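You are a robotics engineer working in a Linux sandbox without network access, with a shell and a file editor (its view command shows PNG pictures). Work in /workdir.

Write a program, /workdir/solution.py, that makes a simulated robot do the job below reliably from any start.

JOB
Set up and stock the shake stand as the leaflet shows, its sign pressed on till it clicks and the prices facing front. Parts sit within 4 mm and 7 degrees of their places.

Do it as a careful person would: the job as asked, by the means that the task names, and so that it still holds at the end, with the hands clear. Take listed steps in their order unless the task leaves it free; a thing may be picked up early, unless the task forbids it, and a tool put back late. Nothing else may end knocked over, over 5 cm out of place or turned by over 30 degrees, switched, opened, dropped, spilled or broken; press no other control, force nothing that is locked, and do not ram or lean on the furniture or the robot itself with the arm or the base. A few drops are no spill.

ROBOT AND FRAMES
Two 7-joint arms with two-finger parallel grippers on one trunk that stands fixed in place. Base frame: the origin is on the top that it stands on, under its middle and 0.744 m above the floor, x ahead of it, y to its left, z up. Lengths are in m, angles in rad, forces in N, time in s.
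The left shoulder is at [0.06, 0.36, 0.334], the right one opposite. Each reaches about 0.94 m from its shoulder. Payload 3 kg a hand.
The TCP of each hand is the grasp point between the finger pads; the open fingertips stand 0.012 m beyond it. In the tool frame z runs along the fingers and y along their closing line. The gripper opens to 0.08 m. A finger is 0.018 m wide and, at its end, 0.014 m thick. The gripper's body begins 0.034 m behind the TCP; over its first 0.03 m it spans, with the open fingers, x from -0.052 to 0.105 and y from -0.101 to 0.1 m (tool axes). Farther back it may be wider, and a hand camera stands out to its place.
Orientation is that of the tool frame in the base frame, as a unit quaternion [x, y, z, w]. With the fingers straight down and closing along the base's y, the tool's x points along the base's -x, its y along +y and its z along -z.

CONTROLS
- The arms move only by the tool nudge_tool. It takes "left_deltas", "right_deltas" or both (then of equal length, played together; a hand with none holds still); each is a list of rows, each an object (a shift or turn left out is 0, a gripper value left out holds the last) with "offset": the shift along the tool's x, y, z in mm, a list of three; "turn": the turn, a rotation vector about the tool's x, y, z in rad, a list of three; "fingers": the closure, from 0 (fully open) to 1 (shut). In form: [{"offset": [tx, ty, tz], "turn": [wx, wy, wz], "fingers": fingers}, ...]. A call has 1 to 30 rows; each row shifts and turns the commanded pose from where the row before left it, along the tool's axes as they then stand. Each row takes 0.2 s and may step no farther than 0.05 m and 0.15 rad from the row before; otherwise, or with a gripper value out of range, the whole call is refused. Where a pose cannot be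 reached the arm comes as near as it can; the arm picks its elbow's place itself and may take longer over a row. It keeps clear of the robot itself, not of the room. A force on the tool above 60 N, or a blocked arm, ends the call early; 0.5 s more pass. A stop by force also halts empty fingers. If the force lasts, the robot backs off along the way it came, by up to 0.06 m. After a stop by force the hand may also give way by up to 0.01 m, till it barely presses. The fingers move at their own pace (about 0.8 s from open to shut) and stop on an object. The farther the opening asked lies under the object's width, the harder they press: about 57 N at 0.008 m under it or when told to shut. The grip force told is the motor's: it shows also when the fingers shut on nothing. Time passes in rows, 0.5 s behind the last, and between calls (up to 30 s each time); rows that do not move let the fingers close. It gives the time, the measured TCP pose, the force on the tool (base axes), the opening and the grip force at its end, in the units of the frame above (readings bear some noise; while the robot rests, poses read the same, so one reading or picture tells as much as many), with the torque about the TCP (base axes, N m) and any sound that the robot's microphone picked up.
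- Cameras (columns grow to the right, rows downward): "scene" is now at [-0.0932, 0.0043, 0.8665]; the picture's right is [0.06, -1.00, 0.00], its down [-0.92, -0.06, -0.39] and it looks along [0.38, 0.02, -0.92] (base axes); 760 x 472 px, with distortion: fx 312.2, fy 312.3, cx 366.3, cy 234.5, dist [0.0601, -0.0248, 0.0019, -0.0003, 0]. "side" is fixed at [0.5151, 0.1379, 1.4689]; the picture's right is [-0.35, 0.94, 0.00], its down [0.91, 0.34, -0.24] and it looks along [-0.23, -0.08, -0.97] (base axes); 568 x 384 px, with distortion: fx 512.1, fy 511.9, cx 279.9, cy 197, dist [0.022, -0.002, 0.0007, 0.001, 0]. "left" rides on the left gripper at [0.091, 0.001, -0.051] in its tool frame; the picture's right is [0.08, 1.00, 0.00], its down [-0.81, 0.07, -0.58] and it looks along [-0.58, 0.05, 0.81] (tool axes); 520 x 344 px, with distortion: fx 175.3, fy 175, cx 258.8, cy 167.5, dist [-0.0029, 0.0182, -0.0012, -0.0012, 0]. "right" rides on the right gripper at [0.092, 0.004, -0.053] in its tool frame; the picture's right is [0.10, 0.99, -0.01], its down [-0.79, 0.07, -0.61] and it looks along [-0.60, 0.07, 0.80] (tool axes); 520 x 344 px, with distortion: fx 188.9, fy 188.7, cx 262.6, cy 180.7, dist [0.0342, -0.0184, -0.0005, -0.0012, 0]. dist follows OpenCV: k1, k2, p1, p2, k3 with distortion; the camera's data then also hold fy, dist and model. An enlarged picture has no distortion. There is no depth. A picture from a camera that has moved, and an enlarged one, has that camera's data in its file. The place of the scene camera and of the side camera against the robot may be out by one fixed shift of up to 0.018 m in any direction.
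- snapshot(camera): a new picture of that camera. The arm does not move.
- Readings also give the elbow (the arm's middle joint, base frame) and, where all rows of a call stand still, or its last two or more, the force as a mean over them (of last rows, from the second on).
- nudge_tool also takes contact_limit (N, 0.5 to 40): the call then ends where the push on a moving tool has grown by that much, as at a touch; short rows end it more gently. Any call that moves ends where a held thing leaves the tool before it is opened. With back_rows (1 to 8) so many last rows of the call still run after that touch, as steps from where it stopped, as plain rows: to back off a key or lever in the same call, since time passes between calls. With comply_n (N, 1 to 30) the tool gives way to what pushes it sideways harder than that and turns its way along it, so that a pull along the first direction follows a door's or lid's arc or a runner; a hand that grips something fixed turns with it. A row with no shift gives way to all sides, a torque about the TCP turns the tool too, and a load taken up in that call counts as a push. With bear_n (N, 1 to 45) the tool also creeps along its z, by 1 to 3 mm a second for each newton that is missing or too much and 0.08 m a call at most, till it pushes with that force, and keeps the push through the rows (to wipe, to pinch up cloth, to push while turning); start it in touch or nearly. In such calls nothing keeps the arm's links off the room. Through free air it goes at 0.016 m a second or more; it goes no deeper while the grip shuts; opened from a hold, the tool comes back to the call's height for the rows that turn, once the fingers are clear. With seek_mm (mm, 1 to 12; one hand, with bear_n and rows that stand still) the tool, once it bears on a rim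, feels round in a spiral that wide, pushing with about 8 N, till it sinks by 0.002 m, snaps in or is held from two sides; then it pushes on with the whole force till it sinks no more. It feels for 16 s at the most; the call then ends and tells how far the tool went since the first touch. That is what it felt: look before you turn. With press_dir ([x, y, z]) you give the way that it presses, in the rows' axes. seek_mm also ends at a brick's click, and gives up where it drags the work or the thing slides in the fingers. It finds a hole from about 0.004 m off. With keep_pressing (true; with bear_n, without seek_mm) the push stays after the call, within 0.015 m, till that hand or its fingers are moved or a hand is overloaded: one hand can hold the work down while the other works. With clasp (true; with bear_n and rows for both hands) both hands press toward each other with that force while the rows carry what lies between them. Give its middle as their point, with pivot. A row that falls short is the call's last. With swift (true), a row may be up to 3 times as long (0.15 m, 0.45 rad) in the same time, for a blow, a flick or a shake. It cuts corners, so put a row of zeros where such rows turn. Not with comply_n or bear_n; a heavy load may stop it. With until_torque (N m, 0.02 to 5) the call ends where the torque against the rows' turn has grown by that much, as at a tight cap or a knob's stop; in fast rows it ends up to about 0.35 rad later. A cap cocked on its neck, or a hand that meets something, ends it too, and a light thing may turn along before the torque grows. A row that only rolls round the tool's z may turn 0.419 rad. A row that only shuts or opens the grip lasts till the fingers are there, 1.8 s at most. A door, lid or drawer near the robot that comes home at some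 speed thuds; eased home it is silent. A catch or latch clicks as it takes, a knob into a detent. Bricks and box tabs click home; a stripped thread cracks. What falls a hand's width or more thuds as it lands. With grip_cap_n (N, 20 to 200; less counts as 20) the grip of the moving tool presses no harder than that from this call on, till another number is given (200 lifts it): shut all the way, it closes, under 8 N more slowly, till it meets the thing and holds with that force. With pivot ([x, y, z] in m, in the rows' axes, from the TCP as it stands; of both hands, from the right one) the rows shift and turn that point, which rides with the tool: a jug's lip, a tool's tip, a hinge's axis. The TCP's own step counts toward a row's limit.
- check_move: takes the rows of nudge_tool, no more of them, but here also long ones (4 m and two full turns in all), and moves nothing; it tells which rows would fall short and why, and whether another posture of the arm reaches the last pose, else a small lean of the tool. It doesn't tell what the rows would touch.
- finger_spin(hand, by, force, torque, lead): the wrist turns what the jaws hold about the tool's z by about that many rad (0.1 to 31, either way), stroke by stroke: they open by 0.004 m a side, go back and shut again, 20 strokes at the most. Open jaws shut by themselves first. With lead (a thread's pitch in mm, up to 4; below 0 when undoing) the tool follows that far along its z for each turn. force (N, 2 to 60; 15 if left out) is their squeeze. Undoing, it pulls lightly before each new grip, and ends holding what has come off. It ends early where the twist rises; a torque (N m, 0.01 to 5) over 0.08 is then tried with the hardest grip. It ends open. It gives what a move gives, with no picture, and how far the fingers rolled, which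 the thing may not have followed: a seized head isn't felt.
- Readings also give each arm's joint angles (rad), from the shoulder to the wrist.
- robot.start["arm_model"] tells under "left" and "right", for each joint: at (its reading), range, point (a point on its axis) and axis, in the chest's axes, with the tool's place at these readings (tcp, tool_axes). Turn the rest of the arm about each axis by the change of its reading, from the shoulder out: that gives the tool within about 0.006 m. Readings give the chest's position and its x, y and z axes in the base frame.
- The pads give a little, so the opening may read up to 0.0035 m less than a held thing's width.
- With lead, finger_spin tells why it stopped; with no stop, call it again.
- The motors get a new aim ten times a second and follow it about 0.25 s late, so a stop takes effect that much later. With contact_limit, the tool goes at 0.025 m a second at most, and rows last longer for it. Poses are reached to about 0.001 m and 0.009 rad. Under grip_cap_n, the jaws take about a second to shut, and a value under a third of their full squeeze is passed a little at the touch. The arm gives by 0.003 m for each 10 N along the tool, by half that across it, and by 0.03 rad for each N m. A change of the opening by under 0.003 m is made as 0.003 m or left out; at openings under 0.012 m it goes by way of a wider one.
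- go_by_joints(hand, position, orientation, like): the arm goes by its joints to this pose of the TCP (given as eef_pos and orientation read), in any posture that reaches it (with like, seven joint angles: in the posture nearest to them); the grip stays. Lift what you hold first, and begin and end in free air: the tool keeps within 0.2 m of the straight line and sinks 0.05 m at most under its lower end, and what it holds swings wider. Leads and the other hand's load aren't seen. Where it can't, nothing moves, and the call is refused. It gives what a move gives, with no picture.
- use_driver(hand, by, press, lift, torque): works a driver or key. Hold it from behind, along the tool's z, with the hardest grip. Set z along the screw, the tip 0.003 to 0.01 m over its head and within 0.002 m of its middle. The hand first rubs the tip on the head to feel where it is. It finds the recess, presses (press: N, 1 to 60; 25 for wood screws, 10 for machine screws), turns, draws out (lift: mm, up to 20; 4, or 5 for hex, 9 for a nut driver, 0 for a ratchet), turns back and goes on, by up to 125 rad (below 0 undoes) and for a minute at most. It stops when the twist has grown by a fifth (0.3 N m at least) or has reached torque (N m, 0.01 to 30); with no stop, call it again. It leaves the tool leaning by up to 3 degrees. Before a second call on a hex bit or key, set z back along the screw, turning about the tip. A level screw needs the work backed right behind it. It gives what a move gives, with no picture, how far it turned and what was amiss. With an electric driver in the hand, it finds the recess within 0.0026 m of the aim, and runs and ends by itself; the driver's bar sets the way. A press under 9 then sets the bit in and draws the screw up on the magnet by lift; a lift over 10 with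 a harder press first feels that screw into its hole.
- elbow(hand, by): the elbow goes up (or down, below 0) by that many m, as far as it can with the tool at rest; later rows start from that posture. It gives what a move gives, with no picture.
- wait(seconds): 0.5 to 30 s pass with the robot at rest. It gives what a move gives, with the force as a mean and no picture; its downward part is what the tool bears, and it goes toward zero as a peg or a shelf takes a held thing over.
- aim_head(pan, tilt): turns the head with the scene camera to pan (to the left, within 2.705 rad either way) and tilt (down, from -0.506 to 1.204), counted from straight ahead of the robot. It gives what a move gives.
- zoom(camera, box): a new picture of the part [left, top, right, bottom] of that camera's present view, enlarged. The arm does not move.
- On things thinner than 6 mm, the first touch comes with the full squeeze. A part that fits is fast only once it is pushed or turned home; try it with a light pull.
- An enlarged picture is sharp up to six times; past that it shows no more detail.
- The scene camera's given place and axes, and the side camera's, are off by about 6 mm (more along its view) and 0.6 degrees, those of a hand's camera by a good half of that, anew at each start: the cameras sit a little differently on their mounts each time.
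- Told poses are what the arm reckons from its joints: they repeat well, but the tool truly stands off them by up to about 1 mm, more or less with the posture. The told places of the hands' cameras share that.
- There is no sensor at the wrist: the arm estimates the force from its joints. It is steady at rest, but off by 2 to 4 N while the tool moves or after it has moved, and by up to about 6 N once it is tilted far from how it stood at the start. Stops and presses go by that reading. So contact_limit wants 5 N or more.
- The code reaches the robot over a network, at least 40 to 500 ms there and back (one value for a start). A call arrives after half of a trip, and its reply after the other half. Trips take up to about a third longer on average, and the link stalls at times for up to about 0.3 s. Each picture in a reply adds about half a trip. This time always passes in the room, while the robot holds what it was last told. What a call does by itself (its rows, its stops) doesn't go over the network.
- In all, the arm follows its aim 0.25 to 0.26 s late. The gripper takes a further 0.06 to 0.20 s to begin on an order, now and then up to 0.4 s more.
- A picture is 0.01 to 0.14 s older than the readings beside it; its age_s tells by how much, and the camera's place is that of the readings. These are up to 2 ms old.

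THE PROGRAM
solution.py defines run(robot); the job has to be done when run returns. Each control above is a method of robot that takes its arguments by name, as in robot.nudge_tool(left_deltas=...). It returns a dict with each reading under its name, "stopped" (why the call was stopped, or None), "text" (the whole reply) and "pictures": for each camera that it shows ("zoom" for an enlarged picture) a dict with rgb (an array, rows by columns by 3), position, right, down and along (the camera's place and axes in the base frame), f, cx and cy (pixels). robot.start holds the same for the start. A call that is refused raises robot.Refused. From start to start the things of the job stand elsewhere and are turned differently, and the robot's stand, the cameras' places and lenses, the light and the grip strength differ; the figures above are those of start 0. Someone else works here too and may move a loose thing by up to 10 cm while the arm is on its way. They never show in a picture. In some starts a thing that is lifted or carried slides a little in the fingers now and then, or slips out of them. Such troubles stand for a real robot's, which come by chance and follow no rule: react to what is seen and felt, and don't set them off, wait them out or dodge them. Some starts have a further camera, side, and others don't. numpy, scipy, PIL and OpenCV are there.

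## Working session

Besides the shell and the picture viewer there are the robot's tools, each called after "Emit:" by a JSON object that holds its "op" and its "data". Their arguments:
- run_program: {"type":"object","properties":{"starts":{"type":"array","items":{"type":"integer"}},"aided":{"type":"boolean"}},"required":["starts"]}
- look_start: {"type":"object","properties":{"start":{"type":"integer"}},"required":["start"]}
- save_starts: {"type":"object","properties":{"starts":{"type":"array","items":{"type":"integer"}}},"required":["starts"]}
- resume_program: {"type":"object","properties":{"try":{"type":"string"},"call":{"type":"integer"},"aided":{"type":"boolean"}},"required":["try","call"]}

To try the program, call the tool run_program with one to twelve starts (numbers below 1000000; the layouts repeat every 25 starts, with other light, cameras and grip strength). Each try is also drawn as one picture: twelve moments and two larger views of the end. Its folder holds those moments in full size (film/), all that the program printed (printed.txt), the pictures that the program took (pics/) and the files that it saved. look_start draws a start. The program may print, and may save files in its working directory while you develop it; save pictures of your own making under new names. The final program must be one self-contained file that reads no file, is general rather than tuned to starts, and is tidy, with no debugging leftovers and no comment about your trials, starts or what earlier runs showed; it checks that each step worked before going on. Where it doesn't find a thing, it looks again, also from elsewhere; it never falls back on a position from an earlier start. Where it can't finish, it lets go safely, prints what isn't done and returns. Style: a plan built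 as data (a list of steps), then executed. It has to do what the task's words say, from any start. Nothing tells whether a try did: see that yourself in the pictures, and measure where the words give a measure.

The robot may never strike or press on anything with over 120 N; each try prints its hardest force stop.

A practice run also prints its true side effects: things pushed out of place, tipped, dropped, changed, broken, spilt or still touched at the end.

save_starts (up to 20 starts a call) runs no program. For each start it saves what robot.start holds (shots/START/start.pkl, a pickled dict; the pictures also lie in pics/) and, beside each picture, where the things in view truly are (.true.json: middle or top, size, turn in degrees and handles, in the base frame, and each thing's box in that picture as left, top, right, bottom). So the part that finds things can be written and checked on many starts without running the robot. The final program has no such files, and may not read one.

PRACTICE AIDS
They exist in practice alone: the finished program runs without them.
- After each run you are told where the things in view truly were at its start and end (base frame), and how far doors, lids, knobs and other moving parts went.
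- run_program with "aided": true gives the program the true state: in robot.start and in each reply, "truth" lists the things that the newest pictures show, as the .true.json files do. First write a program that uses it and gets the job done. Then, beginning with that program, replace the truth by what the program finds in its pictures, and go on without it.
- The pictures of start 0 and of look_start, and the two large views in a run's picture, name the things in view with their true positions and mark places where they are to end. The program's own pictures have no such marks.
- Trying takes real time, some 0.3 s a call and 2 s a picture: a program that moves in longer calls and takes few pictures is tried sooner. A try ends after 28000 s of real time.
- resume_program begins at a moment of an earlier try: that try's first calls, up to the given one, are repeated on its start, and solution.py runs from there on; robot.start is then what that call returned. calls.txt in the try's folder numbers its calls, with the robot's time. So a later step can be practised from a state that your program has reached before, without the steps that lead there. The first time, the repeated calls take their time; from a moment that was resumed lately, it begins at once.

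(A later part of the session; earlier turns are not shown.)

```bash
cd /workdir; cat src/49_strays.py src/48_find.py src/47_fit.py; ps aux | grep t23 | head
```

```text
# ---------------------------------------------------------------------------
# Finding a part that has fallen, however it lies
# ---------------------------------------------------------------------------

# How much differences in the logarithms of red, green and blue count: those of brightness count little.
HUE = np.array([(0.15, 1, 0), (0.15, -1, 0.7), (0.15, 0, -0.7)])


class Clues:
    """What a view shows of a sought part: pixels that have its paints rather than their backdrop's, and edges."""

    def __init__(self, view, paints, backdrops, known):
        self.view = view
        colours = np.log(cv2.GaussianBlur(view.image, (0, 0), 0.9) + 8)
        free = ~pixels_showing(view, [*view.covers, *known])
        behind = np.zeros_like(colours)
        zones = [pixels_showing(view, solids) & free for solids in backdrops]
        for number, zone in enumerate(zones):
            bare = zone & ~np.any(zones[number + 1:], axis=0)
            behind[zone | (not number)] = np.median(colours[bare if bare.any() else free], axis=0)
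            if not number:
                table = behind[0, 0].copy()
        unlike = np.min([np.linalg.norm((colours - table - paint) @ HUE, axis=2) for paint in paints], axis=0)
        novel = np.minimum(np.linalg.norm((colours - behind) @ HUE, axis=2), 0.45)
        self.paint = np.float32(np.clip(2 * (novel - unlike) / (novel + unlike + 0.05), -0.7, 1) * free)
        dy, dx = np.gradient(colours, axis=(0, 1))
        power = (dx * dx + dy * dy).sum(axis=2)
        ways = np.dstack([(dx * dx - dy * dy).sum(axis=2), 2 * (dx * dy).sum(axis=2)])
        self.edges = np.float32(ways * (free / (power + 25 * np.median(power) + 1e-6))[..., None])
        self.layers = None

    def blur(self, width):
        """Readies the sums of paint along the rows, and the edges spread over a width (m)."""
        pixels = max(width * self.view.focal[0] / self.view.eye[2], 0.5)
        edges = cv2.GaussianBlur(self.edges, (0, 0), pixels) * np.hypot(1, 0.6 * pixels)
        edges /= np.maximum(np.linalg.norm(edges, axis=2, keepdims=True), 1)
        edges[[0, -1]] = edges[:, [0, -1]] = self.paint[[0, -1]] = 0
        self.layers = np.float32(np.dstack([np.cumsum(self.paint, axis=1) - self.paint / 2, edges]))

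    def support(self, corners):
        """How well the view bears out each of many rectangles in the room: by the paint in it and the edges round it."""
        view, sides = self.view, np.linalg.norm(corners[0, 1:3] - corners[0, :2], axis=1)
        pixels = view.project(corners)
        steps = np.roll(pixels, -1, axis=1) - pixels
        sampled = view.sample(pixels[:, :, None] + np.linspace(0.06, 0.94, 8)[:, None] * steps[:, :, None], self.layers)
        sums, straight, slant = np.moveaxis(sampled.mean(axis=2), 2, 0)
        dx, dy = np.moveaxis(steps, 2, 0)
        paint = (sums * dy).sum(axis=1) * np.sign(dx[:, 0] * dy[:, 1] - dy[:, 0] * dx[:, 1])
        edges = ((straight * (dy * dy - dx * dx) - 2 * slant * dx * dy) / (np.hypot(dx, dy) + 1e-6)).sum(axis=1)
        pixel = np.maximum(apply(inverse(view.pose), corners.mean(axis=1))[:, 2], 0) / view.focal[0]
        return paint * pixel ** 2 / sides.prod() + edges * pixel / (2 * sides.sum())


def hunt_fallen(clues, shape, scale, table, near, reach, count):
    """The likeliest poses of a part in any attitude, within reach of a place: (likeness, pose), best first."""
    chance, half = np.random.default_rng(0), scale * np.array([shape.solids[0].half[0], shape.height * MM / 2])
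    corners = np.array([(-1, -1), (1, -1), (1, 1), (-1, 1)]) * half
    lowest = table + scale * shape.solids[0].half[1]

    def likeness(middles, attitudes):
        axes, total = attitudes.as_matrix()[:, :, ::2], 0
        for clue in clues:
            if shape.flanks:
                axes[:, :, 0] = unit(np.cross(axes[:, :, 1], middles - clue.view.eye))
            total += clue.support(middles[:, None] + corners @ np.swapaxes(axes, 1, 2)) / len(clues)
        sunk = table - middles[:, 2] + np.abs(axes[:, 2]) @ half
        return total - 40 * np.maximum(sunk, 0) - (np.linalg.norm((middles - near)[:, :2], axis=1) / reach) ** 4

    middles = []
    for clue in clues:
        weights = np.maximum(cv2.GaussianBlur(clue.paint, (0, 0), 2), 0.02).ravel() ** 2
        rows, columns = np.divmod(chance.choice(weights.size, 30000 // len(clues), p=weights / weights.sum()),
                                  clue.view.size[0])
        rays = clue.view.rays(np.c_[columns, rows])
        heights = lowest + chance.choice([0, 0.02, 0.1], len(rays)) * np.sqrt(chance.random(len(rays)))
        middles.append(clue.view.eye + rays * ((heights - clue.view.eye[2]) / np.minimum(rays[:, 2], -0.05))[:, None])
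    middles = np.concatenate(middles)
    leans = chance.normal(size=(len(middles), 3)) * chance.choice([0, 0.3, 2], (len(middles), 1))
    attitudes = (Rotation.from_rotvec(np.outer(chance.uniform(0, 2 * np.pi, len(middles)), UP))
                 * Rotation.from_rotvec(leans + [np.pi / 2, 0, 0]))
    for width, kept in zip(np.geomspace(0.2 * half.min(), 0.5 * MM, 7), (900, 500, 300, 200, 120, 80, 60)):
        for clue in clues:
            clue.blur(width)
        scores = likeness(middles, attitudes)
        order = np.argsort(-scores)
        cells = np.unique(np.round(middles[order] / (0.25 * half.min())), axis=0, return_index=True)[1]
        best = order[np.sort(cells)[:kept]]
        for _ in range(3):
            parents = np.repeat(best, 24)
            moves = chance.normal(size=(len(parents), 6)) * chance.choice([0, 1.5 * width], (len(parents), 6))
            moves[::24] = 0
            middles = middles[parents] + moves[:, :3]
            attitudes = attitudes[parents] * Rotation.from_rotvec(moves[:, 3:] / [half[1], half.max(), half[0]])
            scores = likeness(middles, attitudes)
            best = scores.reshape(-1, 24).argmax(axis=1) + np.arange(0, len(parents), 24)
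        middles, attitudes, scores = middles[best], attitudes[best], scores[best]
    found = []
    while len(found) < count and scores.max() > 0:
        best = np.argmax(scores)
        pose = shift(*middles[best]) @ turn(*attitudes[best].as_rotvec()) @ shift(z=-half[1])
        found.append((scores[best], pose))
        scores[np.linalg.norm(middles - middles[best], axis=1) < 0.1 * reach] = 0
    return found


def upended(shape, scale, quarters):
    """Turns a part in its own plane, about its middle."""
    middle = shift(z=shape.height / 2 * scale * MM)
    return middle @ turn(y=quarters * np.pi / 2) @ inverse(middle)


def fit_fallen(views, shape, pose, scale, solids):
    """Fits a part that lies about at a pose, whichever end is its top."""
    squarish = abs(2 * shape.solids[0].half[0] / (shape.height * MM) - 1) < 0.2
    fits = []
    for quarters in range(0, 4, 1 if squarish else 2):
        found = Fit(pose @ upended(shape, scale, quarters), scale)
        for share in (1, 0.5, 0.25):
            found = fit(views, shape, found.pose, scale, share * spread(3, 3, 3, 5, 3, 0 if shape.flanks else 3), solids)
        fits.append(found)
    return max(fits, key=lambda found: found.share)


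# ---------------------------------------------------------------------------
# Finding things anywhere on the table by their tones
# ---------------------------------------------------------------------------

TONES = ("dark", "pale", "warm", "green")
WORK_AREA = np.array([(0.0, 0.72), (-0.85, 0.8)])
FAR_SIDE = np.array([(0.35, 0.75), (-0.85, 0.8)])


def grid(xs, ys, zs):
    return np.stack(np.meshgrid(xs, ys, zs, indexing="ij"), axis=-1).reshape(-1, 3)


def log_colour(view, points, solids=()):
    """The logarithm of the middle colour of those points that the view shows, or None."""
    points = points[view.shows(points, solids, 1.5 * MM)]
    return np.log(np.median(view.colours(points[:, None])[:, 0], axis=0) + 8) if len(points) else None


def bare_table(view):
    return log_colour(view, grid(np.linspace(0.1, 0.5, 21), np.linspace(-0.45, 0.45, 45), [0.0]))


def pixels_showing(view, solids, above=0.0):
    """Which pixels show those parts of the solids that are above a height."""
    columns, rows = view.size // 4
    rays = view.rays(grid(np.arange(rows), np.arange(columns), [0])[:, 1::-1] * 4 + 1.5)
    rays /= np.maximum(-rays[:, 2:], 0.05)
    shown = Obstacles(solids).hide(view.eye, view.eye + rays * (view.eye[2] - above))
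    return cv2.resize(np.float32(shown).reshape(rows, columns), view.size.tolist()) > 0.5


def tones(view, solids=()):
    """How dark, pale, warm and green each pixel is against the table; zero where the solids or the robot show."""
    red, green, blue = np.moveaxis(np.log(cv2.GaussianBlur(view.image, (0, 0), 0.8) + 8) - bare_table(view), 2, 0)
    layers = np.dstack([np.clip(-(red + green + blue) / 2.1, 0, 1), np.clip(blue / 0.25, -1, 1),
                        np.clip((red - np.minimum(green, blue)) / 0.35, -0.2, 1),
                        np.clip((green - np.maximum(red, blue)) / 0.15, 0, 1)])
    hidden = pixels_showing(view, view.covers, 0.12) | pixels_showing(view, solids)
    return np.float32(layers * ~hidden[..., None])


def marks(*groups):
    """Points and their weights for each tone, from groups of (tone, weight in all, pieces of outline)."""
    return np.array([(*piece.mean(axis=0), *(weight / len(pieces) * (tone == name) for name in TONES))
                     for tone, weight, pieces in groups for piece in pieces])


def frame(x, y, z, piece=35):
    return rectangle((-x, x), (-y, y), z, piece)


MARKS = {
    "base": marks(("dark", 0.8, frame(90, 75, 28)), ("dark", 0.2, frame(45, 35, 20)),
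                  ("dark", -1, frame(122, 108, 20))),
    "rack": marks(("warm", 0.8, frame(138, 62, 14)), ("warm", -0.8, frame(166, 90, 10)),
                  ("green", 0.3, frame(80, 2, 45))),
    "bottle": marks(("warm", 0.7, ring(9, 120)[::4]), ("warm", 0.3, outline((0, 0, 20), (0, 0, 55))),
                    ("warm", -0.7, ring(28, 124)[::2]), ("warm", -0.3, ring(45, 35)[::3])),
    "leaflet": marks(("pale", 0.4, apply(SHEET, rectangle((-198, 198), (8, 262), 0, 55))),
                     ("dark", -0.6, apply(SHEET, rectangle((-198, 198), (8, 262), 0, 55))),
                     ("pale", -0.3, apply(SHEET, rectangle((-225, 225), (-15, 312), 0, 55))),
                     ("dark", 0.4, apply(SHEET, rectangle((70, 132), (20, 70), 0, 25))),
                     ("dark", 0.1, apply(SHEET, rectangle((-120, -90), (25, 55), 0, 30))),
                     ("dark", 0.2, apply(SHEET, rectangle((-180, -130), (200, 225), 0, 25)))),
}


def placings(values, height):
    """Matrices that stand a shape on the table, from rows of x, y, yaw and size."""
    x, y, yaw, size = values.T
    matrices = np.tile(np.eye(4), (len(values), 1, 1))
    matrices[:, :3, :3] = Rotation.from_rotvec(np.outer(yaw, UP)).as_matrix() * size[:, None, None]
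    matrices[:, 0, 3], matrices[:, 1, 3], matrices[:, 2, 3] = x, y, height
    return matrices


def hunt(views, kind, height, scale, solids=(), count=1, area=WORK_AREA):
    """The likeliest places of upright things of a kind, clear of the solids: (likeness, pose, size), best first."""
    points, weights = MARKS[kind][:, :3], MARKS[kind][:, 3:]
    layers = [np.pad(tones(view, solids)[1:-1, 1:-1], ((1, 1), (1, 1), (0, 0))) for view in views]

    def likeness(values):
        placed = placings(values, height)
        return sum((view.sample(view.pixels(carried_points(inverse(view.pose) @ placed, points)), layer)
                    * weights).sum(axis=(1, 2)) for view, layer in zip(views, layers)) / len(views)

    reach = np.abs(points[:, :2]).max(axis=0).min()
    step, turning = reach / 5, SHAPES[kind].turns <= 2
    values = grid(*(np.arange(*span, step) for span in area), np.arange(0, 2 * np.pi, 0.3) if turning else [0])
    values = np.c_[values, np.full(len(values), scale)]
    scores = np.concatenate([likeness(part) for part in np.array_split(values, len(values) // 2000 + 1)])
    chance, found = np.random.default_rng(0), []
    for _ in range(count):
        best = values[np.argsort(-scores)[:40]]
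        for share in np.geomspace(1, 0.1, 5):
            tries = np.repeat(best, 20, axis=0)
            tries += chance.normal(size=tries.shape) * share * [step, step, 0.2 * turning, 0.03]
            tries[:, 3] = np.clip(tries[:, 3], 0.91 * scale, 1.09 * scale)
            best = tries[np.argsort(-likeness(tries))[:40]]
        x, y, yaw, size = best[0]
        found.append((likeness(best[:1])[0], shift(x, y, height) @ turn(z=yaw), size))
        scores[np.hypot(values[:, 0] - x, values[:, 1] - y) < 1.1 * reach] = -np.inf
    return sorted(found, key=lambda place: -place[0])


# ---------------------------------------------------------------------------
# Fitting shapes to the edges in pictures
# ---------------------------------------------------------------------------

def spread(x=0.0, y=0.0, z=0.0, lean=0.0, roll=0.0, yaw=0.0, size=0.0):
    """How unsure a thing's pose is along its own axes (mm, degrees), and its size (a share)."""
    return np.array([x * MM, y * MM, z * MM, *np.radians([lean, roll, yaw]), size])


def moved(pose, scale, change):
    """The matrix that takes a shape's points into the room after a change of its pose and size."""
    return pose @ small_motion(change) @ np.diag([scale * (1 + change[6])] * 3 + [1])


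class Match:
    """The pieces of a shape's edges that a view shows, paired with edges in the picture."""

    def __init__(self, view, shape, placing, solids, reach):
        self.view = view
        scale = np.linalg.norm(placing[:3, 0])
        pieces = shape.edges_seen_from(apply(inverse(placing), view.eye))
        own = [solid.placed(placing @ np.diag([1 / scale] * 3 + [1]), scale) for solid in shape.solids]
        ends = apply(placing, pieces)
        lengths = np.linalg.norm(np.diff(view.project(ends), axis=1)[:, 0], axis=1)
        shown = view.shows(ends.mean(axis=1), own + list(solids), 0.0003) & (lengths > 0.6)
        self.points = pieces[shown].mean(axis=1)
        self.scan = EdgeScan(view, ends[shown], reach) if shown.sum() >= 6 else None
        self.found = self.weights = None

    def offsets(self, placing, camera=None):
        """How far the pieces lie across their scanned places, in steps, for another placing."""
        camera = self.view.pose if camera is None else camera
        pixels = self.view.pixels(apply(inverse(camera) @ placing, self.points))
        return ((pixels - self.scan.middles) * self.scan.normals).sum(axis=1)

    def slopes(self, pose, scale, spreads, change):
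        """By how many steps each piece moves when the pose changes by each of its spreads."""
        now = self.offsets(moved(pose, scale, change))
        return np.array([self.offsets(moved(pose, scale, change + 0.1 * step)) - now for step in np.diag(spreads)]) / 0.1

    def pair(self, placing, width):
        self.found, self.weights = self.scan.nearest(self.offsets(placing), width)

    def misses(self, placing, camera=None):
        """The weighted distances of the pieces from their paired edges."""
        blur = np.maximum(0.3 * MM / self.scan.step, 0.5)
        return (self.offsets(placing, camera) - self.found) * self.weights / blur


def solve(misses, spreads, start=None):
    """The values, each within about its spread of zero, that make the misses least; outliers count little."""
    free = np.flatnonzero(spreads)
    values = np.zeros(len(spreads)) if start is None else start.copy()
    for _ in range(3):
        now = misses(values)
        slopes = np.array([(misses(values + step) - now) / 1e-3 for step in 1e-3 * np.diag(spreads)[free]]).T
        step = np.zeros(len(free))
        for softness in (9.0, 3.0, 1.0, 1.0):
            weighted = slopes.T / (1 + (now + slopes @ step) ** 2 / softness)
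            step = -np.linalg.solve(weighted @ slopes + np.eye(len(free)),
                                    weighted @ now + values[free] / spreads[free])
        values[free] += step * spreads[free]
    return values


def search(matches, pose, scale, spreads):
    """The change of pose, within about three spreads, that lays most of the shape on edges."""
    slopes = [match.slopes(pose, scale, spreads, np.zeros(7)) for match in matches]
    travel = np.concatenate([s * match.scan.step for match, s in zip(matches, slopes)], axis=1)
    sways, ways = np.linalg.eigh(travel @ travel.T / travel.shape[1])
    sways = np.sqrt(np.maximum(sways, 1e-14))
    chance = np.random.default_rng(0)
    tries = np.zeros((1, 7))
    for sway in np.geomspace(1.4 * sways.max(), min(0.15 * MM, sways.max()), 7):
        kept, tries = tries, np.repeat(tries, 2400 // len(tries), axis=0)
        widths = np.minimum(sway / sways, 1.4) * chance.choice([0.3, 1.0], size=(len(tries), 7))
        tries = np.concatenate([kept, tries + (chance.normal(size=tries.shape) * widths) @ ways.T * (spreads > 0)])
        scores = sum(m.scan.score(tries @ s, max(0.3 * sway, 0.3 * MM)) for m, s in zip(matches, slopes))
        tries = tries[np.argsort(0.2 * (tries ** 2).sum(axis=1) - scores)[:30]]
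    return tries[0] * spreads


@dataclass
class Fit:
    """A fitted pose and size, with the share of the shape's shown edges that the pictures bear out.

    Firmness is that share among the edges that tell the place along the least certain axis.
    """
    pose: np.ndarray
    scale: float
    share: float = 0.0
    firmness: float = 0.0
    matches: tuple = ()


def fit(views, shape, pose, scale, spreads, solids=()):
    """Fits a shape to the views, starting from a pose that is unsure by the spreads."""
    def matched(change, reach):
        matches = [Match(view, shape, moved(pose, scale, change), solids, reach) for view in views]
        return [match for match in matches if match.scan]

    extent = np.abs(shape.edges).max()
    matches = matched(np.zeros(7), 0.002 + 3 * np.linalg.norm([*spreads[:3], *(0.7 * extent * spreads[3:])]))
    if not matches:
        return Fit(pose, scale)
    change = search(matches, pose, scale, spreads)
    matches = matched(change, 0.005)
    if not matches:
        return Fit(pose, scale)
    for width in (0.9 * MM, 0.5 * MM, 0.35 * MM):
        for match in matches:
            match.pair(moved(pose, scale, change), width)
        change = solve(lambda c: np.concatenate([m.misses(moved(pose, scale, c)) for m in matches]),
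                       spreads, change)
    borne_out = np.concatenate([match.weights for match in matches]) > 0.3
    telling = np.abs(np.concatenate([match.slopes(pose, scale, spreads, change) for match in matches], axis=1))[:3]
    firmness = min(row @ borne_out / row.sum() for row in telling if row.any())
    return Fit(pose @ small_motion(change), scale * (1 + change[6]), borne_out.mean(), firmness, matches)


def calibrate(matches, pose, scale, mounts):
    """From matches of the base seen from many sides: its pose, its size and the cameras' mounts."""
    cameras = sorted({match.view.camera for match in matches})

    def mount(values, camera):
        return mounts[camera] @ small_motion(values[7 + 6 * cameras.index(camera):])

    def misses(values):
        sags = values[7 + 6 * len(cameras):].reshape(-1, 3)
        return np.concatenate([m.misses(moved(pose, scale, values),
                                        shift(*sag) @ m.view.told @ mount(values, m.view.camera))
                               for m, sag in zip(matches, sags)])

    spreads = np.concatenate([spread(20, 20, 15, 0, 0, 5, 0.08), *[spread(3, 3, 3, 0.4, 0.4, 0.4)[:6]] * len(cameras),
                              [0.15 * MM] * 3 * len(matches)])
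    values = solve(misses, spreads, solve(lambda v: misses(v) / 8, spreads))
    return (pose @ small_motion(values), scale * (1 + values[6]),
            {**mounts, **{camera: mount(values, camera) for camera in cameras}})
agent    10990  0.0  0.0   4320  2564 ?        S    05:10   0:00 grep t23
```

```bash
cd /workdir; cat src/60_motion.py src/50_rig.py; cat src/30_solids.py
```

```text
# ---------------------------------------------------------------------------
# Free space and paths
# ---------------------------------------------------------------------------

SELF_GAP = 0.012
FOLD_GAP = 0.035
ARM_GAP = 0.045
LINK_GAP = 0.012
TRAVEL_GAP = 0.022
CRUISE = 0.14
PARKED = np.array([-1.2, -0.3, 0.0, 2.1, 0.0, 1.3, 0.0])
JOINT_WEIGHT = np.array([1.0, 1.0, 0.8, 0.8, 0.5, 0.5, 0.25])
LINK_RADII = LINK_BALLS[:, 4] * MM


def ball_gaps(points_a, radii_a, points_b, radii_b):
    """Least gap between two sets of balls, for each posture."""
    square = ((points_a ** 2).sum(-1)[..., :, None] + (points_b ** 2).sum(-1)[..., None, :]
              - 2 * points_a @ np.swapaxes(points_b, -1, -2))
    return (np.sqrt(np.maximum(square, 0)) - radii_a[:, None] - radii_b).min(axis=(-1, -2))


class Space:
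    """The room that one arm has, with a given load, among given solids."""

    def __init__(self, rig, hand, solids, load=(), other_joints=None):
        self.arm = rig.arms[hand]
        self.things, self.trunk, self.feet = Obstacles(solids), rig.trunk, rig.feet
        balls = np.concatenate([HAND_BALLS, FINGER_SWEEP, *[np.pad(part.points(), ((0, 0), (0, 1))) for part in load]])
        self.points, self.radii = balls[:, :3], balls[:, 3]
        other = other_hand(hand)
        frames = rig.arms[other].frames(rig.joints(other) if other_joints is None else other_joints)
        other_balls = np.concatenate([HAND_BALLS[HAND_BALLS[:, 3] > 0.015], [[0, 0, -0.03, 0.06]]])
        self.other_points = np.concatenate([Arm.balls(frames)[0], apply(frames[0, 7], other_balls[:, :3])])
        self.other_radii = np.concatenate([LINK_RADII, other_balls[:, 3]]) + ARM_GAP - SELF_GAP

    def hand_gap(self, poses):
        """Gap from the hand and its load to the things, for each tool pose."""
        points = carried_points(np.reshape(poses, (-1, 4, 4)), self.points)
        return (self.things.distance(points) - self.radii).min(axis=1)

    def finger_gap(self, poses, opening):
        """Gap from the bare hand, at that opening, to the things."""
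        balls = np.concatenate([HAND_BALLS, finger_balls(opening)])
        return (self.things.distance(carried_points(poses, balls[:, :3])) - balls[:, 3]).min(axis=1)

    def hand_trunk_gap(self, poses):
        points = carried_points(np.reshape(poses, (-1, 4, 4)), self.points)
        return (self.trunk.distance(points) - self.radii).min(axis=1)

    def link_gaps(self, frames):
        """Gaps from the links to the things, and from the arm to the rest of the robot."""
        links, hand = Arm.balls(frames), carried_points(frames[:, 7], self.points)
        number = LINK_BALLS[:, 0]
        moving, wrist, shoulder = number >= 3, number >= 5, number <= 2
        far_from_hand = (number <= 4) | ((number == 5) & (LINK_BALLS[:, 3] < -100))
        to_things = (self.things.distance(links[:, moving]) - LINK_RADII[moving]).min(axis=1)
        to_robot = np.minimum.reduce([
            (self.trunk.distance(links[:, moving]) - LINK_RADII[moving]).min(axis=1),
            ball_gaps(links[:, wrist], LINK_RADII[wrist], links[:, shoulder], LINK_RADII[shoulder]),
            ball_gaps(hand, self.radii, links[:, far_from_hand], LINK_RADII[far_from_hand]),
            ball_gaps(links, LINK_RADII, self.other_points, self.other_radii),
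            ball_gaps(hand, self.radii, self.other_points, self.other_radii)])
        return to_things, to_robot

    def fold_gap(self, frames):
        """Gap from the forearm and the gripper to the shoulder and the arms' feet."""
        links, number = Arm.balls(frames), LINK_BALLS[:, 0]
        hand = np.concatenate([HAND_BALLS + [0, 0, 0, 0.01], FINGER_SWEEP])
        points = np.concatenate([links[:, number >= 5], carried_points(frames[:, 7], hand[:, :3])], axis=1)
        radii = np.concatenate([LINK_RADII[number >= 5], hand[:, 3]])
        return np.minimum(ball_gaps(points, radii, links[:, number <= 2], LINK_RADII[number <= 2]),
                          (self.feet.distance(points) - radii).min(axis=1))

    def travel_room(self, joints):
        """How much more room each posture has than free travel needs."""
        frames = self.arm.frames(joints)
        to_things, to_robot = self.link_gaps(frames)
        return np.minimum.reduce([np.minimum(to_things, self.hand_gap(frames[:, 7])) - TRAVEL_GAP,
                                  np.minimum(to_robot, self.hand_trunk_gap(frames[:, 7])) - SELF_GAP,
                                  self.fold_gap(frames) - FOLD_GAP])

    def postures(self, pose):
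        """Unlike postures in which the arm has room to reach a pose."""
        if self.hand_trunk_gap(pose)[0] < SELF_GAP:
            return []
        joints = self.arm.postures(pose)
        joints = joints[np.unique(np.round(joints / 0.2), axis=0, return_index=True)[1]]
        return joints[np.isfinite(self.strain(joints))] if len(joints) else []

    def best_posture(self, poses, near, joints):
        """The best way from one of the postures through a chain of close poses: its cost and its last posture."""
        if self.hand_trunk_gap(poses).min() < SELF_GAP:
            return np.inf, None
        strain = np.zeros(len(joints))
        for pose in poses:
            if len(joints):
                joints, reached = self.arm.follow(joints, pose)
                strain = np.maximum(strain, self.strain(joints))
                keep = reached & np.isfinite(strain)
                joints, strain = joints[keep], strain[keep]
        if len(joints):
            keep = self.travel_room(joints) > -0.006
            joints, strain = joints[keep], strain[keep]
        if not len(joints):
            return np.inf, None
        cost = strain + 0.25 * joints[:, 2] ** 2 + 0.1 * joints[:, 0] ** 2 + 0.06 * joints[:, 4] ** 2
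        if near is not None:
            cost = cost + 0.25 * np.linalg.norm((joints - near) * JOINT_WEIGHT, axis=1)
        return cost.min(), joints[np.argmin(cost)]

    def strain(self, joints):
        """A cost that grows as a posture nears an obstacle, a joint's end or a stretched arm."""
        frames = self.arm.frames(joints)
        to_things, to_robot = self.link_gaps(frames)
        spare = np.array([(to_things - LINK_GAP) / 0.025, (to_robot - SELF_GAP) / 0.02,
                          (self.fold_gap(frames) - FOLD_GAP) / 0.025,
                          self.arm.slack(joints) / 0.17, (joints[:, 3] - 0.75) / 0.4])
        return np.where(spare.min(axis=0) < 0, np.inf, [1.5, 1.5, 2, 4.5, 1.5] @ np.maximum(1 - spare, 0) ** 2)

    def passes(self, a, b, need):
        count = int(np.abs((b - a) * JOINT_WEIGHT).sum() / 0.05) + 2
        samples = np.linspace(a, b, count)
        return all(self.travel_room(part).min() >= need for part in (samples[::6], samples))

    def path(self, start, goal):
        """Postures that lead from start to goal by straight joint moves, or None."""
        need = min(0.0, self.travel_room(np.array([start, goal])).min() - 0.002)
        trees = [self.raised(end, need) for end in (start, goal)]
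        for up, down in sorted(itertools.product(*trees), key=self.crossing_cost):
            if self.passes(up[-1], down[-1], need):
                return self.shortened(up, need) + self.shortened(down, need)[::-1]
        chance = np.random.default_rng(0)
        for attempt in range(1500):
            centre = start + (goal - start) * chance.random()
            centre[1:6] += (PARKED - centre)[1:6] * chance.random()
            aim = centre + chance.normal(size=7) * (0.15 + attempt / 700)
            aim = np.clip(aim, self.arm.low + 0.15, self.arm.high - 0.15)
            if self.travel_room(aim)[0] < 0.01:
                continue
            grown = [self.grow(tree, aim, need) for tree in trees]
            if all(grown):
                return self.shortened(trees[0][-1] + trees[1][-1][-2::-1], need)
        return None

    def crossing_cost(self, routes):
        """Prefers to cross between two routes' ends above the height of the bottles, and no higher than that."""
        tools = self.arm.frames([route[-1] for route in routes])[:, 7]
        lowest = (carried_points(tools, self.points)[..., 2] - self.radii).min(axis=1)
        far = np.linalg.norm(tools[0, :2, 3] - tools[1, :2, 3]) > 0.05
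        return sum(map(len, routes)) + 100 * far * np.maximum(CRUISE - lowest, 0).sum()

    def raised(self, joints, need):
        """Routes that lift the tool straight up from a posture."""
        routes = [[joints]]
        for _ in range(4):
            last = routes[-1][-1]
            (higher,), (reached,) = self.arm.follow(last, shift(z=0.06) @ self.arm.tool(last))
            if not reached or self.arm.slack(higher) < 2 * JOINT_SLACK or not self.passes(last, higher, need):
                break
            routes.append(routes[-1] + [higher])
        return routes

    def grow(self, routes, aim, need):
        """Extends the nearest route toward the aim; tells whether it got there."""
        route = min(routes, key=lambda r: np.linalg.norm((r[-1] - aim) * JOINT_WEIGHT))
        for share in (1.0, 0.5, 0.2):
            end = route[-1] + (aim - route[-1]) * share
            if self.passes(route[-1], end, need):
                routes.append(route + [end])
                return share == 1.0
        return False

    def shortened(self, route, need):
        short, at = [route[0]], 0
        while at < len(route) - 1:
            at = next(k for k in range(len(route) - 1, at, -1)
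                      if k == at + 1 or self.passes(route[at], route[k], need))
            short.append(route[at])
        return short


def other_hand(hand):
    return HANDS[1 - HANDS.index(hand)]


# ---------------------------------------------------------------------------
# The robot's controls
# ---------------------------------------------------------------------------

FULL_OPENING = 0.08


class Rig:
    """Calls the robot and keeps its latest readings."""

    def __init__(self, robot):
        self.robot = robot
        self.readings = robot.start
        self.arms = {hand: Arm(hand, robot.start) for hand in HANDS}
        self.trunk = Obstacles(trunk_solids(self.arms.values()))
        self.feet = Obstacles(feet_solids(self.arms.values()))
        self.aims = {hand: self.pose(hand) for hand in HANDS}
        self.sounds = ""

    def call(self, control, **arguments):
        try:
            reply = getattr(self.robot, control)(**arguments)
        except self.robot.Refused as refusal:
            raise NoWay(f"{control} was refused: {refusal}") from refusal
        if "left_eef_pos" in reply:
            self.readings = reply
        self.sounds += str(reply.get("heard") or "")
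        return reply

    def pose(self, hand):
        pose = shift(*self.readings[f"{hand}_eef_pos"])
        pose[:3, :3] = Rotation.from_quat(self.readings[f"{hand}_orientation"]).as_matrix()
        return pose

    def joints(self, hand):
        return np.array(self.readings[f"{hand}_joint angles"])

    def opening(self, hand):
        return self.readings[f"{hand}_opening"]

    def force(self, hand):
        return np.array(self.readings[f"{hand}_contact_force"])

    @staticmethod
    def rows(start, poses, speed):
        """Rows that lead through the poses at about that speed."""
        rows = []
        for pose in poses:
            distance, angle = gap_between(start, pose)
            count = int(max(distance / (0.2 * speed), angle / 0.12)) + 1
            stages = [blend(start, pose, k / count) for k in range(count + 1)]
            for a, b in zip(stages, stages[1:]):
                step = inverse(a) @ b
                rows.append({"offset": (step[:3, 3] / MM).tolist(), "turn": rotation_vector(step).tolist()})
            start = pose
        return rows

    def nudge(self, hand, rows, **options):
        return self.call("nudge_tool", **{f"{hand}_deltas": rows}, **options)

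    def glide(self, hand, *poses, speed=0.1, **options):
        """Moves the tool straight through the poses; tells whether nothing stopped it."""
        rows = self.rows(self.aims[hand], poses, speed) + [{}]
        for first in range(0, len(rows), 30):
            if self.nudge(hand, rows[first:first + 30], **options)["stopped"]:
                self.aims[hand] = self.pose(hand)
                return False
        return self.arrived(hand, poses[-1])

    def arrived(self, hand, aim):
        distance, angle = gap_between(self.pose(hand), aim)
        there = distance < 0.004 and angle < 0.03
        self.aims[hand] = aim if there else self.pose(hand)
        return there

    def swing(self, hand, goal, halvings=3):
        """Moves straight by the joints, in legs that keep the tool near a line; tells whether it kept to them."""
        arm, start = self.arms[hand], self.joints(hand)
        poses = arm.frames(np.linspace(start, goal, 13))[:, 7]
        track, end = poses[:, :3, 3], poses[-1]
        bulge = np.linalg.norm(track - np.linspace(track[0], track[-1], 13), axis=1).max()
        if not halvings or (bulge < 0.15 and track[:, 2].min() > track[[0, -1], 2].min() - 0.035):
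            with suppress(NoWay):
                reply = self.call("go_by_joints", hand=hand, position=end[:3, 3].tolist(), like=goal.tolist(),
                                  orientation=Rotation.from_matrix(end[:3, :3]).as_quat().tolist())
                if not self.arrived(hand, end) and reply["stopped"]:
                    raise Trouble(f"the {hand} arm was stopped: {reply['stopped']}")
                return self.stands_like(hand, goal)
        if halvings:
            return self.swing(hand, (start + goal) / 2, halvings - 1) and self.swing(hand, goal, halvings - 1)
        return self.glide(hand, *poses[4::4]) and self.stands_like(hand, goal)

    def stands_like(self, hand, joints):
        """Whether all the arm's links are close to where that posture has them."""
        here, there = Arm.balls(self.arms[hand].frames([self.joints(hand), joints]))
        return np.linalg.norm(here - there, axis=1).max() < 0.06

    def set_opening(self, hand, opening, **options):
        closure = float(np.clip(1 - opening / FULL_OPENING, 0, 1))
        self.nudge(hand, [{"fingers": closure}, {}], **options)


# ---------------------------------------------------------------------------
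# Solids, and the shapes of the robot's body and hands
# ---------------------------------------------------------------------------

@dataclass
class Solid:
    """A box, or a cylinder about its z axis, given by its middle and half sizes."""
    pose: np.ndarray
    half: np.ndarray
    round: bool = False

    def placed(self, pose, scale=1.0):
        own = self.pose.copy()
        own[:3, 3] *= scale
        return Solid(pose @ own, self.half * scale, self.round)

    def grown(self, margin):
        return Solid(self.pose, self.half + margin, self.round)

    def points(self, spacing=0.025):
        """Points spread over the solid."""
        xs, ys, zs = (np.linspace(-h, h, int(2 * h / spacing) + 2) for h in self.half)
        if self.round:
            ring = np.linspace(0, 2 * np.pi, 10, endpoint=False)
            grid = [(self.half[0] * np.cos(a), self.half[0] * np.sin(a), z) for a in ring for z in zs]
        else:
            grid = list(itertools.product(xs, ys, zs))
        return apply(self.pose, grid)


def box(xs, ys, zs):
    """A box from its spans in mm."""
    spans = np.array([xs, ys, zs], float) * MM
    return Solid(shift(*spans.mean(axis=1)), np.ptp(spans, axis=1) / 2)


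def drum(radius, zs, x=0, y=0):
    """An upright cylinder from its measures in mm."""
    solid = box((x - radius, x + radius), (y - radius, y + radius), zs)
    solid.round = True
    return solid


class Obstacles:
    """Many solids, stacked for fast queries."""

    def __init__(self, solids):
        self.axes = np.array([s.pose[:3, :3] for s in solids], np.float32).reshape(-1, 3, 3)
        self.offsets = np.array([s.pose[:3, 3] @ s.pose[:3, :3] for s in solids], np.float32).reshape(-1, 3)
        self.half = np.array([s.half for s in solids], np.float32).reshape(-1, 3)
        self.round = np.array([s.round for s in solids], bool)

    def local(self, points):
        flat = np.asarray(points, np.float32).reshape(-1, 3)
        return [flat @ self.axes[:, :, k].T - self.offsets[:, k] for k in range(3)]

    def distance(self, points):
        """Signed distance from each point to the nearest solid."""
        x, y, z = self.local(points)
        x[:, self.round] = np.hypot(x[:, self.round], y[:, self.round])
        y[:, self.round] = 0
        x, y, z = (np.abs(v) - self.half[:, k] for k, v in enumerate((x, y, z)))
        outside = np.sqrt(sum(np.maximum(v, 0) ** 2 for v in (x, y, z)))
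        inside = np.minimum(np.maximum(np.maximum(x, y), z), 0)
        return (outside + inside).min(axis=1, initial=9.0).reshape(np.shape(points)[:-1])

    def hide(self, eye, points, depth=0.0):
        """Which points the solids, taken smaller by depth all round, hide from the eye."""
        ends, origin = self.local(points), self.local(eye)
        ways = [end - o for end, o in zip(ends, origin)]
        half = self.half - depth
        enter, leave = np.zeros_like(ways[0]), np.ones_like(ways[0])
        for k in range(3):
            way = np.where(np.abs(ways[k]) < 1e-9, 1e-9, ways[k])
            a, b = (-half[:, k] - origin[k]) / way, (half[:, k] - origin[k]) / way
            enter, leave = np.maximum(enter, np.minimum(a, b)), np.minimum(leave, np.maximum(a, b))
        square = np.maximum(ways[0] ** 2 + ways[1] ** 2, 1e-12)
        nearest = -(origin[0] * ways[0] + origin[1] * ways[1]) / square
        spread = nearest ** 2 - (origin[0] ** 2 + origin[1] ** 2 - half[:, 0] ** 2) / square
        spread = np.sqrt(np.maximum(spread, 0))
        enter = np.where(self.round, np.maximum(enter, nearest - spread), enter)
        leave = np.where(self.round, np.minimum(leave, nearest + spread), leave)
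        return (leave > enter).any(axis=1)


def ball_grid(xs, ys, zs, radius):
    return [(x, y, z, radius) for x in xs for y in ys for z in zs]


# Balls (x, y, z, radius) in the tool frame: the gripper's body, the block on it and its camera.
HAND_BALLS = MM * np.array(
    ball_grid([0], np.linspace(-83, 83, 9), [-53, -71, -90], 20)
    + ball_grid([-14, 14], np.linspace(-96, 96, 13), [-39], 5)
    + ball_grid([-48], [-12, 0, 12], [-49, -63, -77], 5) + ball_grid([-34], [-9, 9], [-52], 7)
    + [(92, 0, -66, 22), (66, 0, -78, 10), (45, 0, -86, 12)], float)

FINGER_SWEEP = MM * np.array(ball_grid([0], np.linspace(-45, 45, 7), [0], 12)
                             + ball_grid([0], np.linspace(-55, 55, 7), [-22], 12), float)

HAND_SOLIDS = [box((-20, 20), (-102, 102), (-106, -34)), box((-52, -28), (-16, 16), (-81, -45))]
CAMERA_SOLIDS = [box((74, 110), (-18, 18), (-84, -48)), box((20, 80), (-7, 7), (-98, -66))]


def finger_balls(opening):
    finger = np.array(ball_grid([-7, 0, 7], [2, 12], [10, 3, -4], 2)
                      + ball_grid([-5, 5], [17], [-14], 5) + ball_grid([-4, 4], [19], [-27], 7), float) * MM
    finger[:, 1] += opening / 2
    return np.concatenate([finger, finger * [1, -1, 1, 1]])


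def finger_solids(opening):
    gap = opening / 2 / MM
    return [box(xs, (side * (gap + near), side * (gap + far)), zs) for side in (-1, 1)
            for xs, near, far, zs in (((-9, 9), 0, 15, (-6, 12)), ((-10, 10), 8, 21, (-14, -6)),
                                      ((-11, 11), 12, 27, (-34, -14)))]


def feet_solids(arms):
    foot = (drum(75, (0, 45)), drum(60, (0, 260)),
            box((-155, -10), (-95, 95), (0, 45)), box((-140, 0), (-65, 65), (0, 140)))
    return [solid.placed(shift(*arm.shoulder[:2])) for arm in arms for solid in foot]


def trunk_solids(arms):
    """The head, its pole and the feet of the arms."""
    lean = shift(z=0.1) @ turn(y=-0.23)
    return [drum(60, (0, 60)), box((-130, 62), (-25, 25), (50, 112)), drum(25, (0, 850)).placed(lean),
            drum(170, (740, 1400)).placed(shift(-0.14)), *feet_solids(arms)]
```

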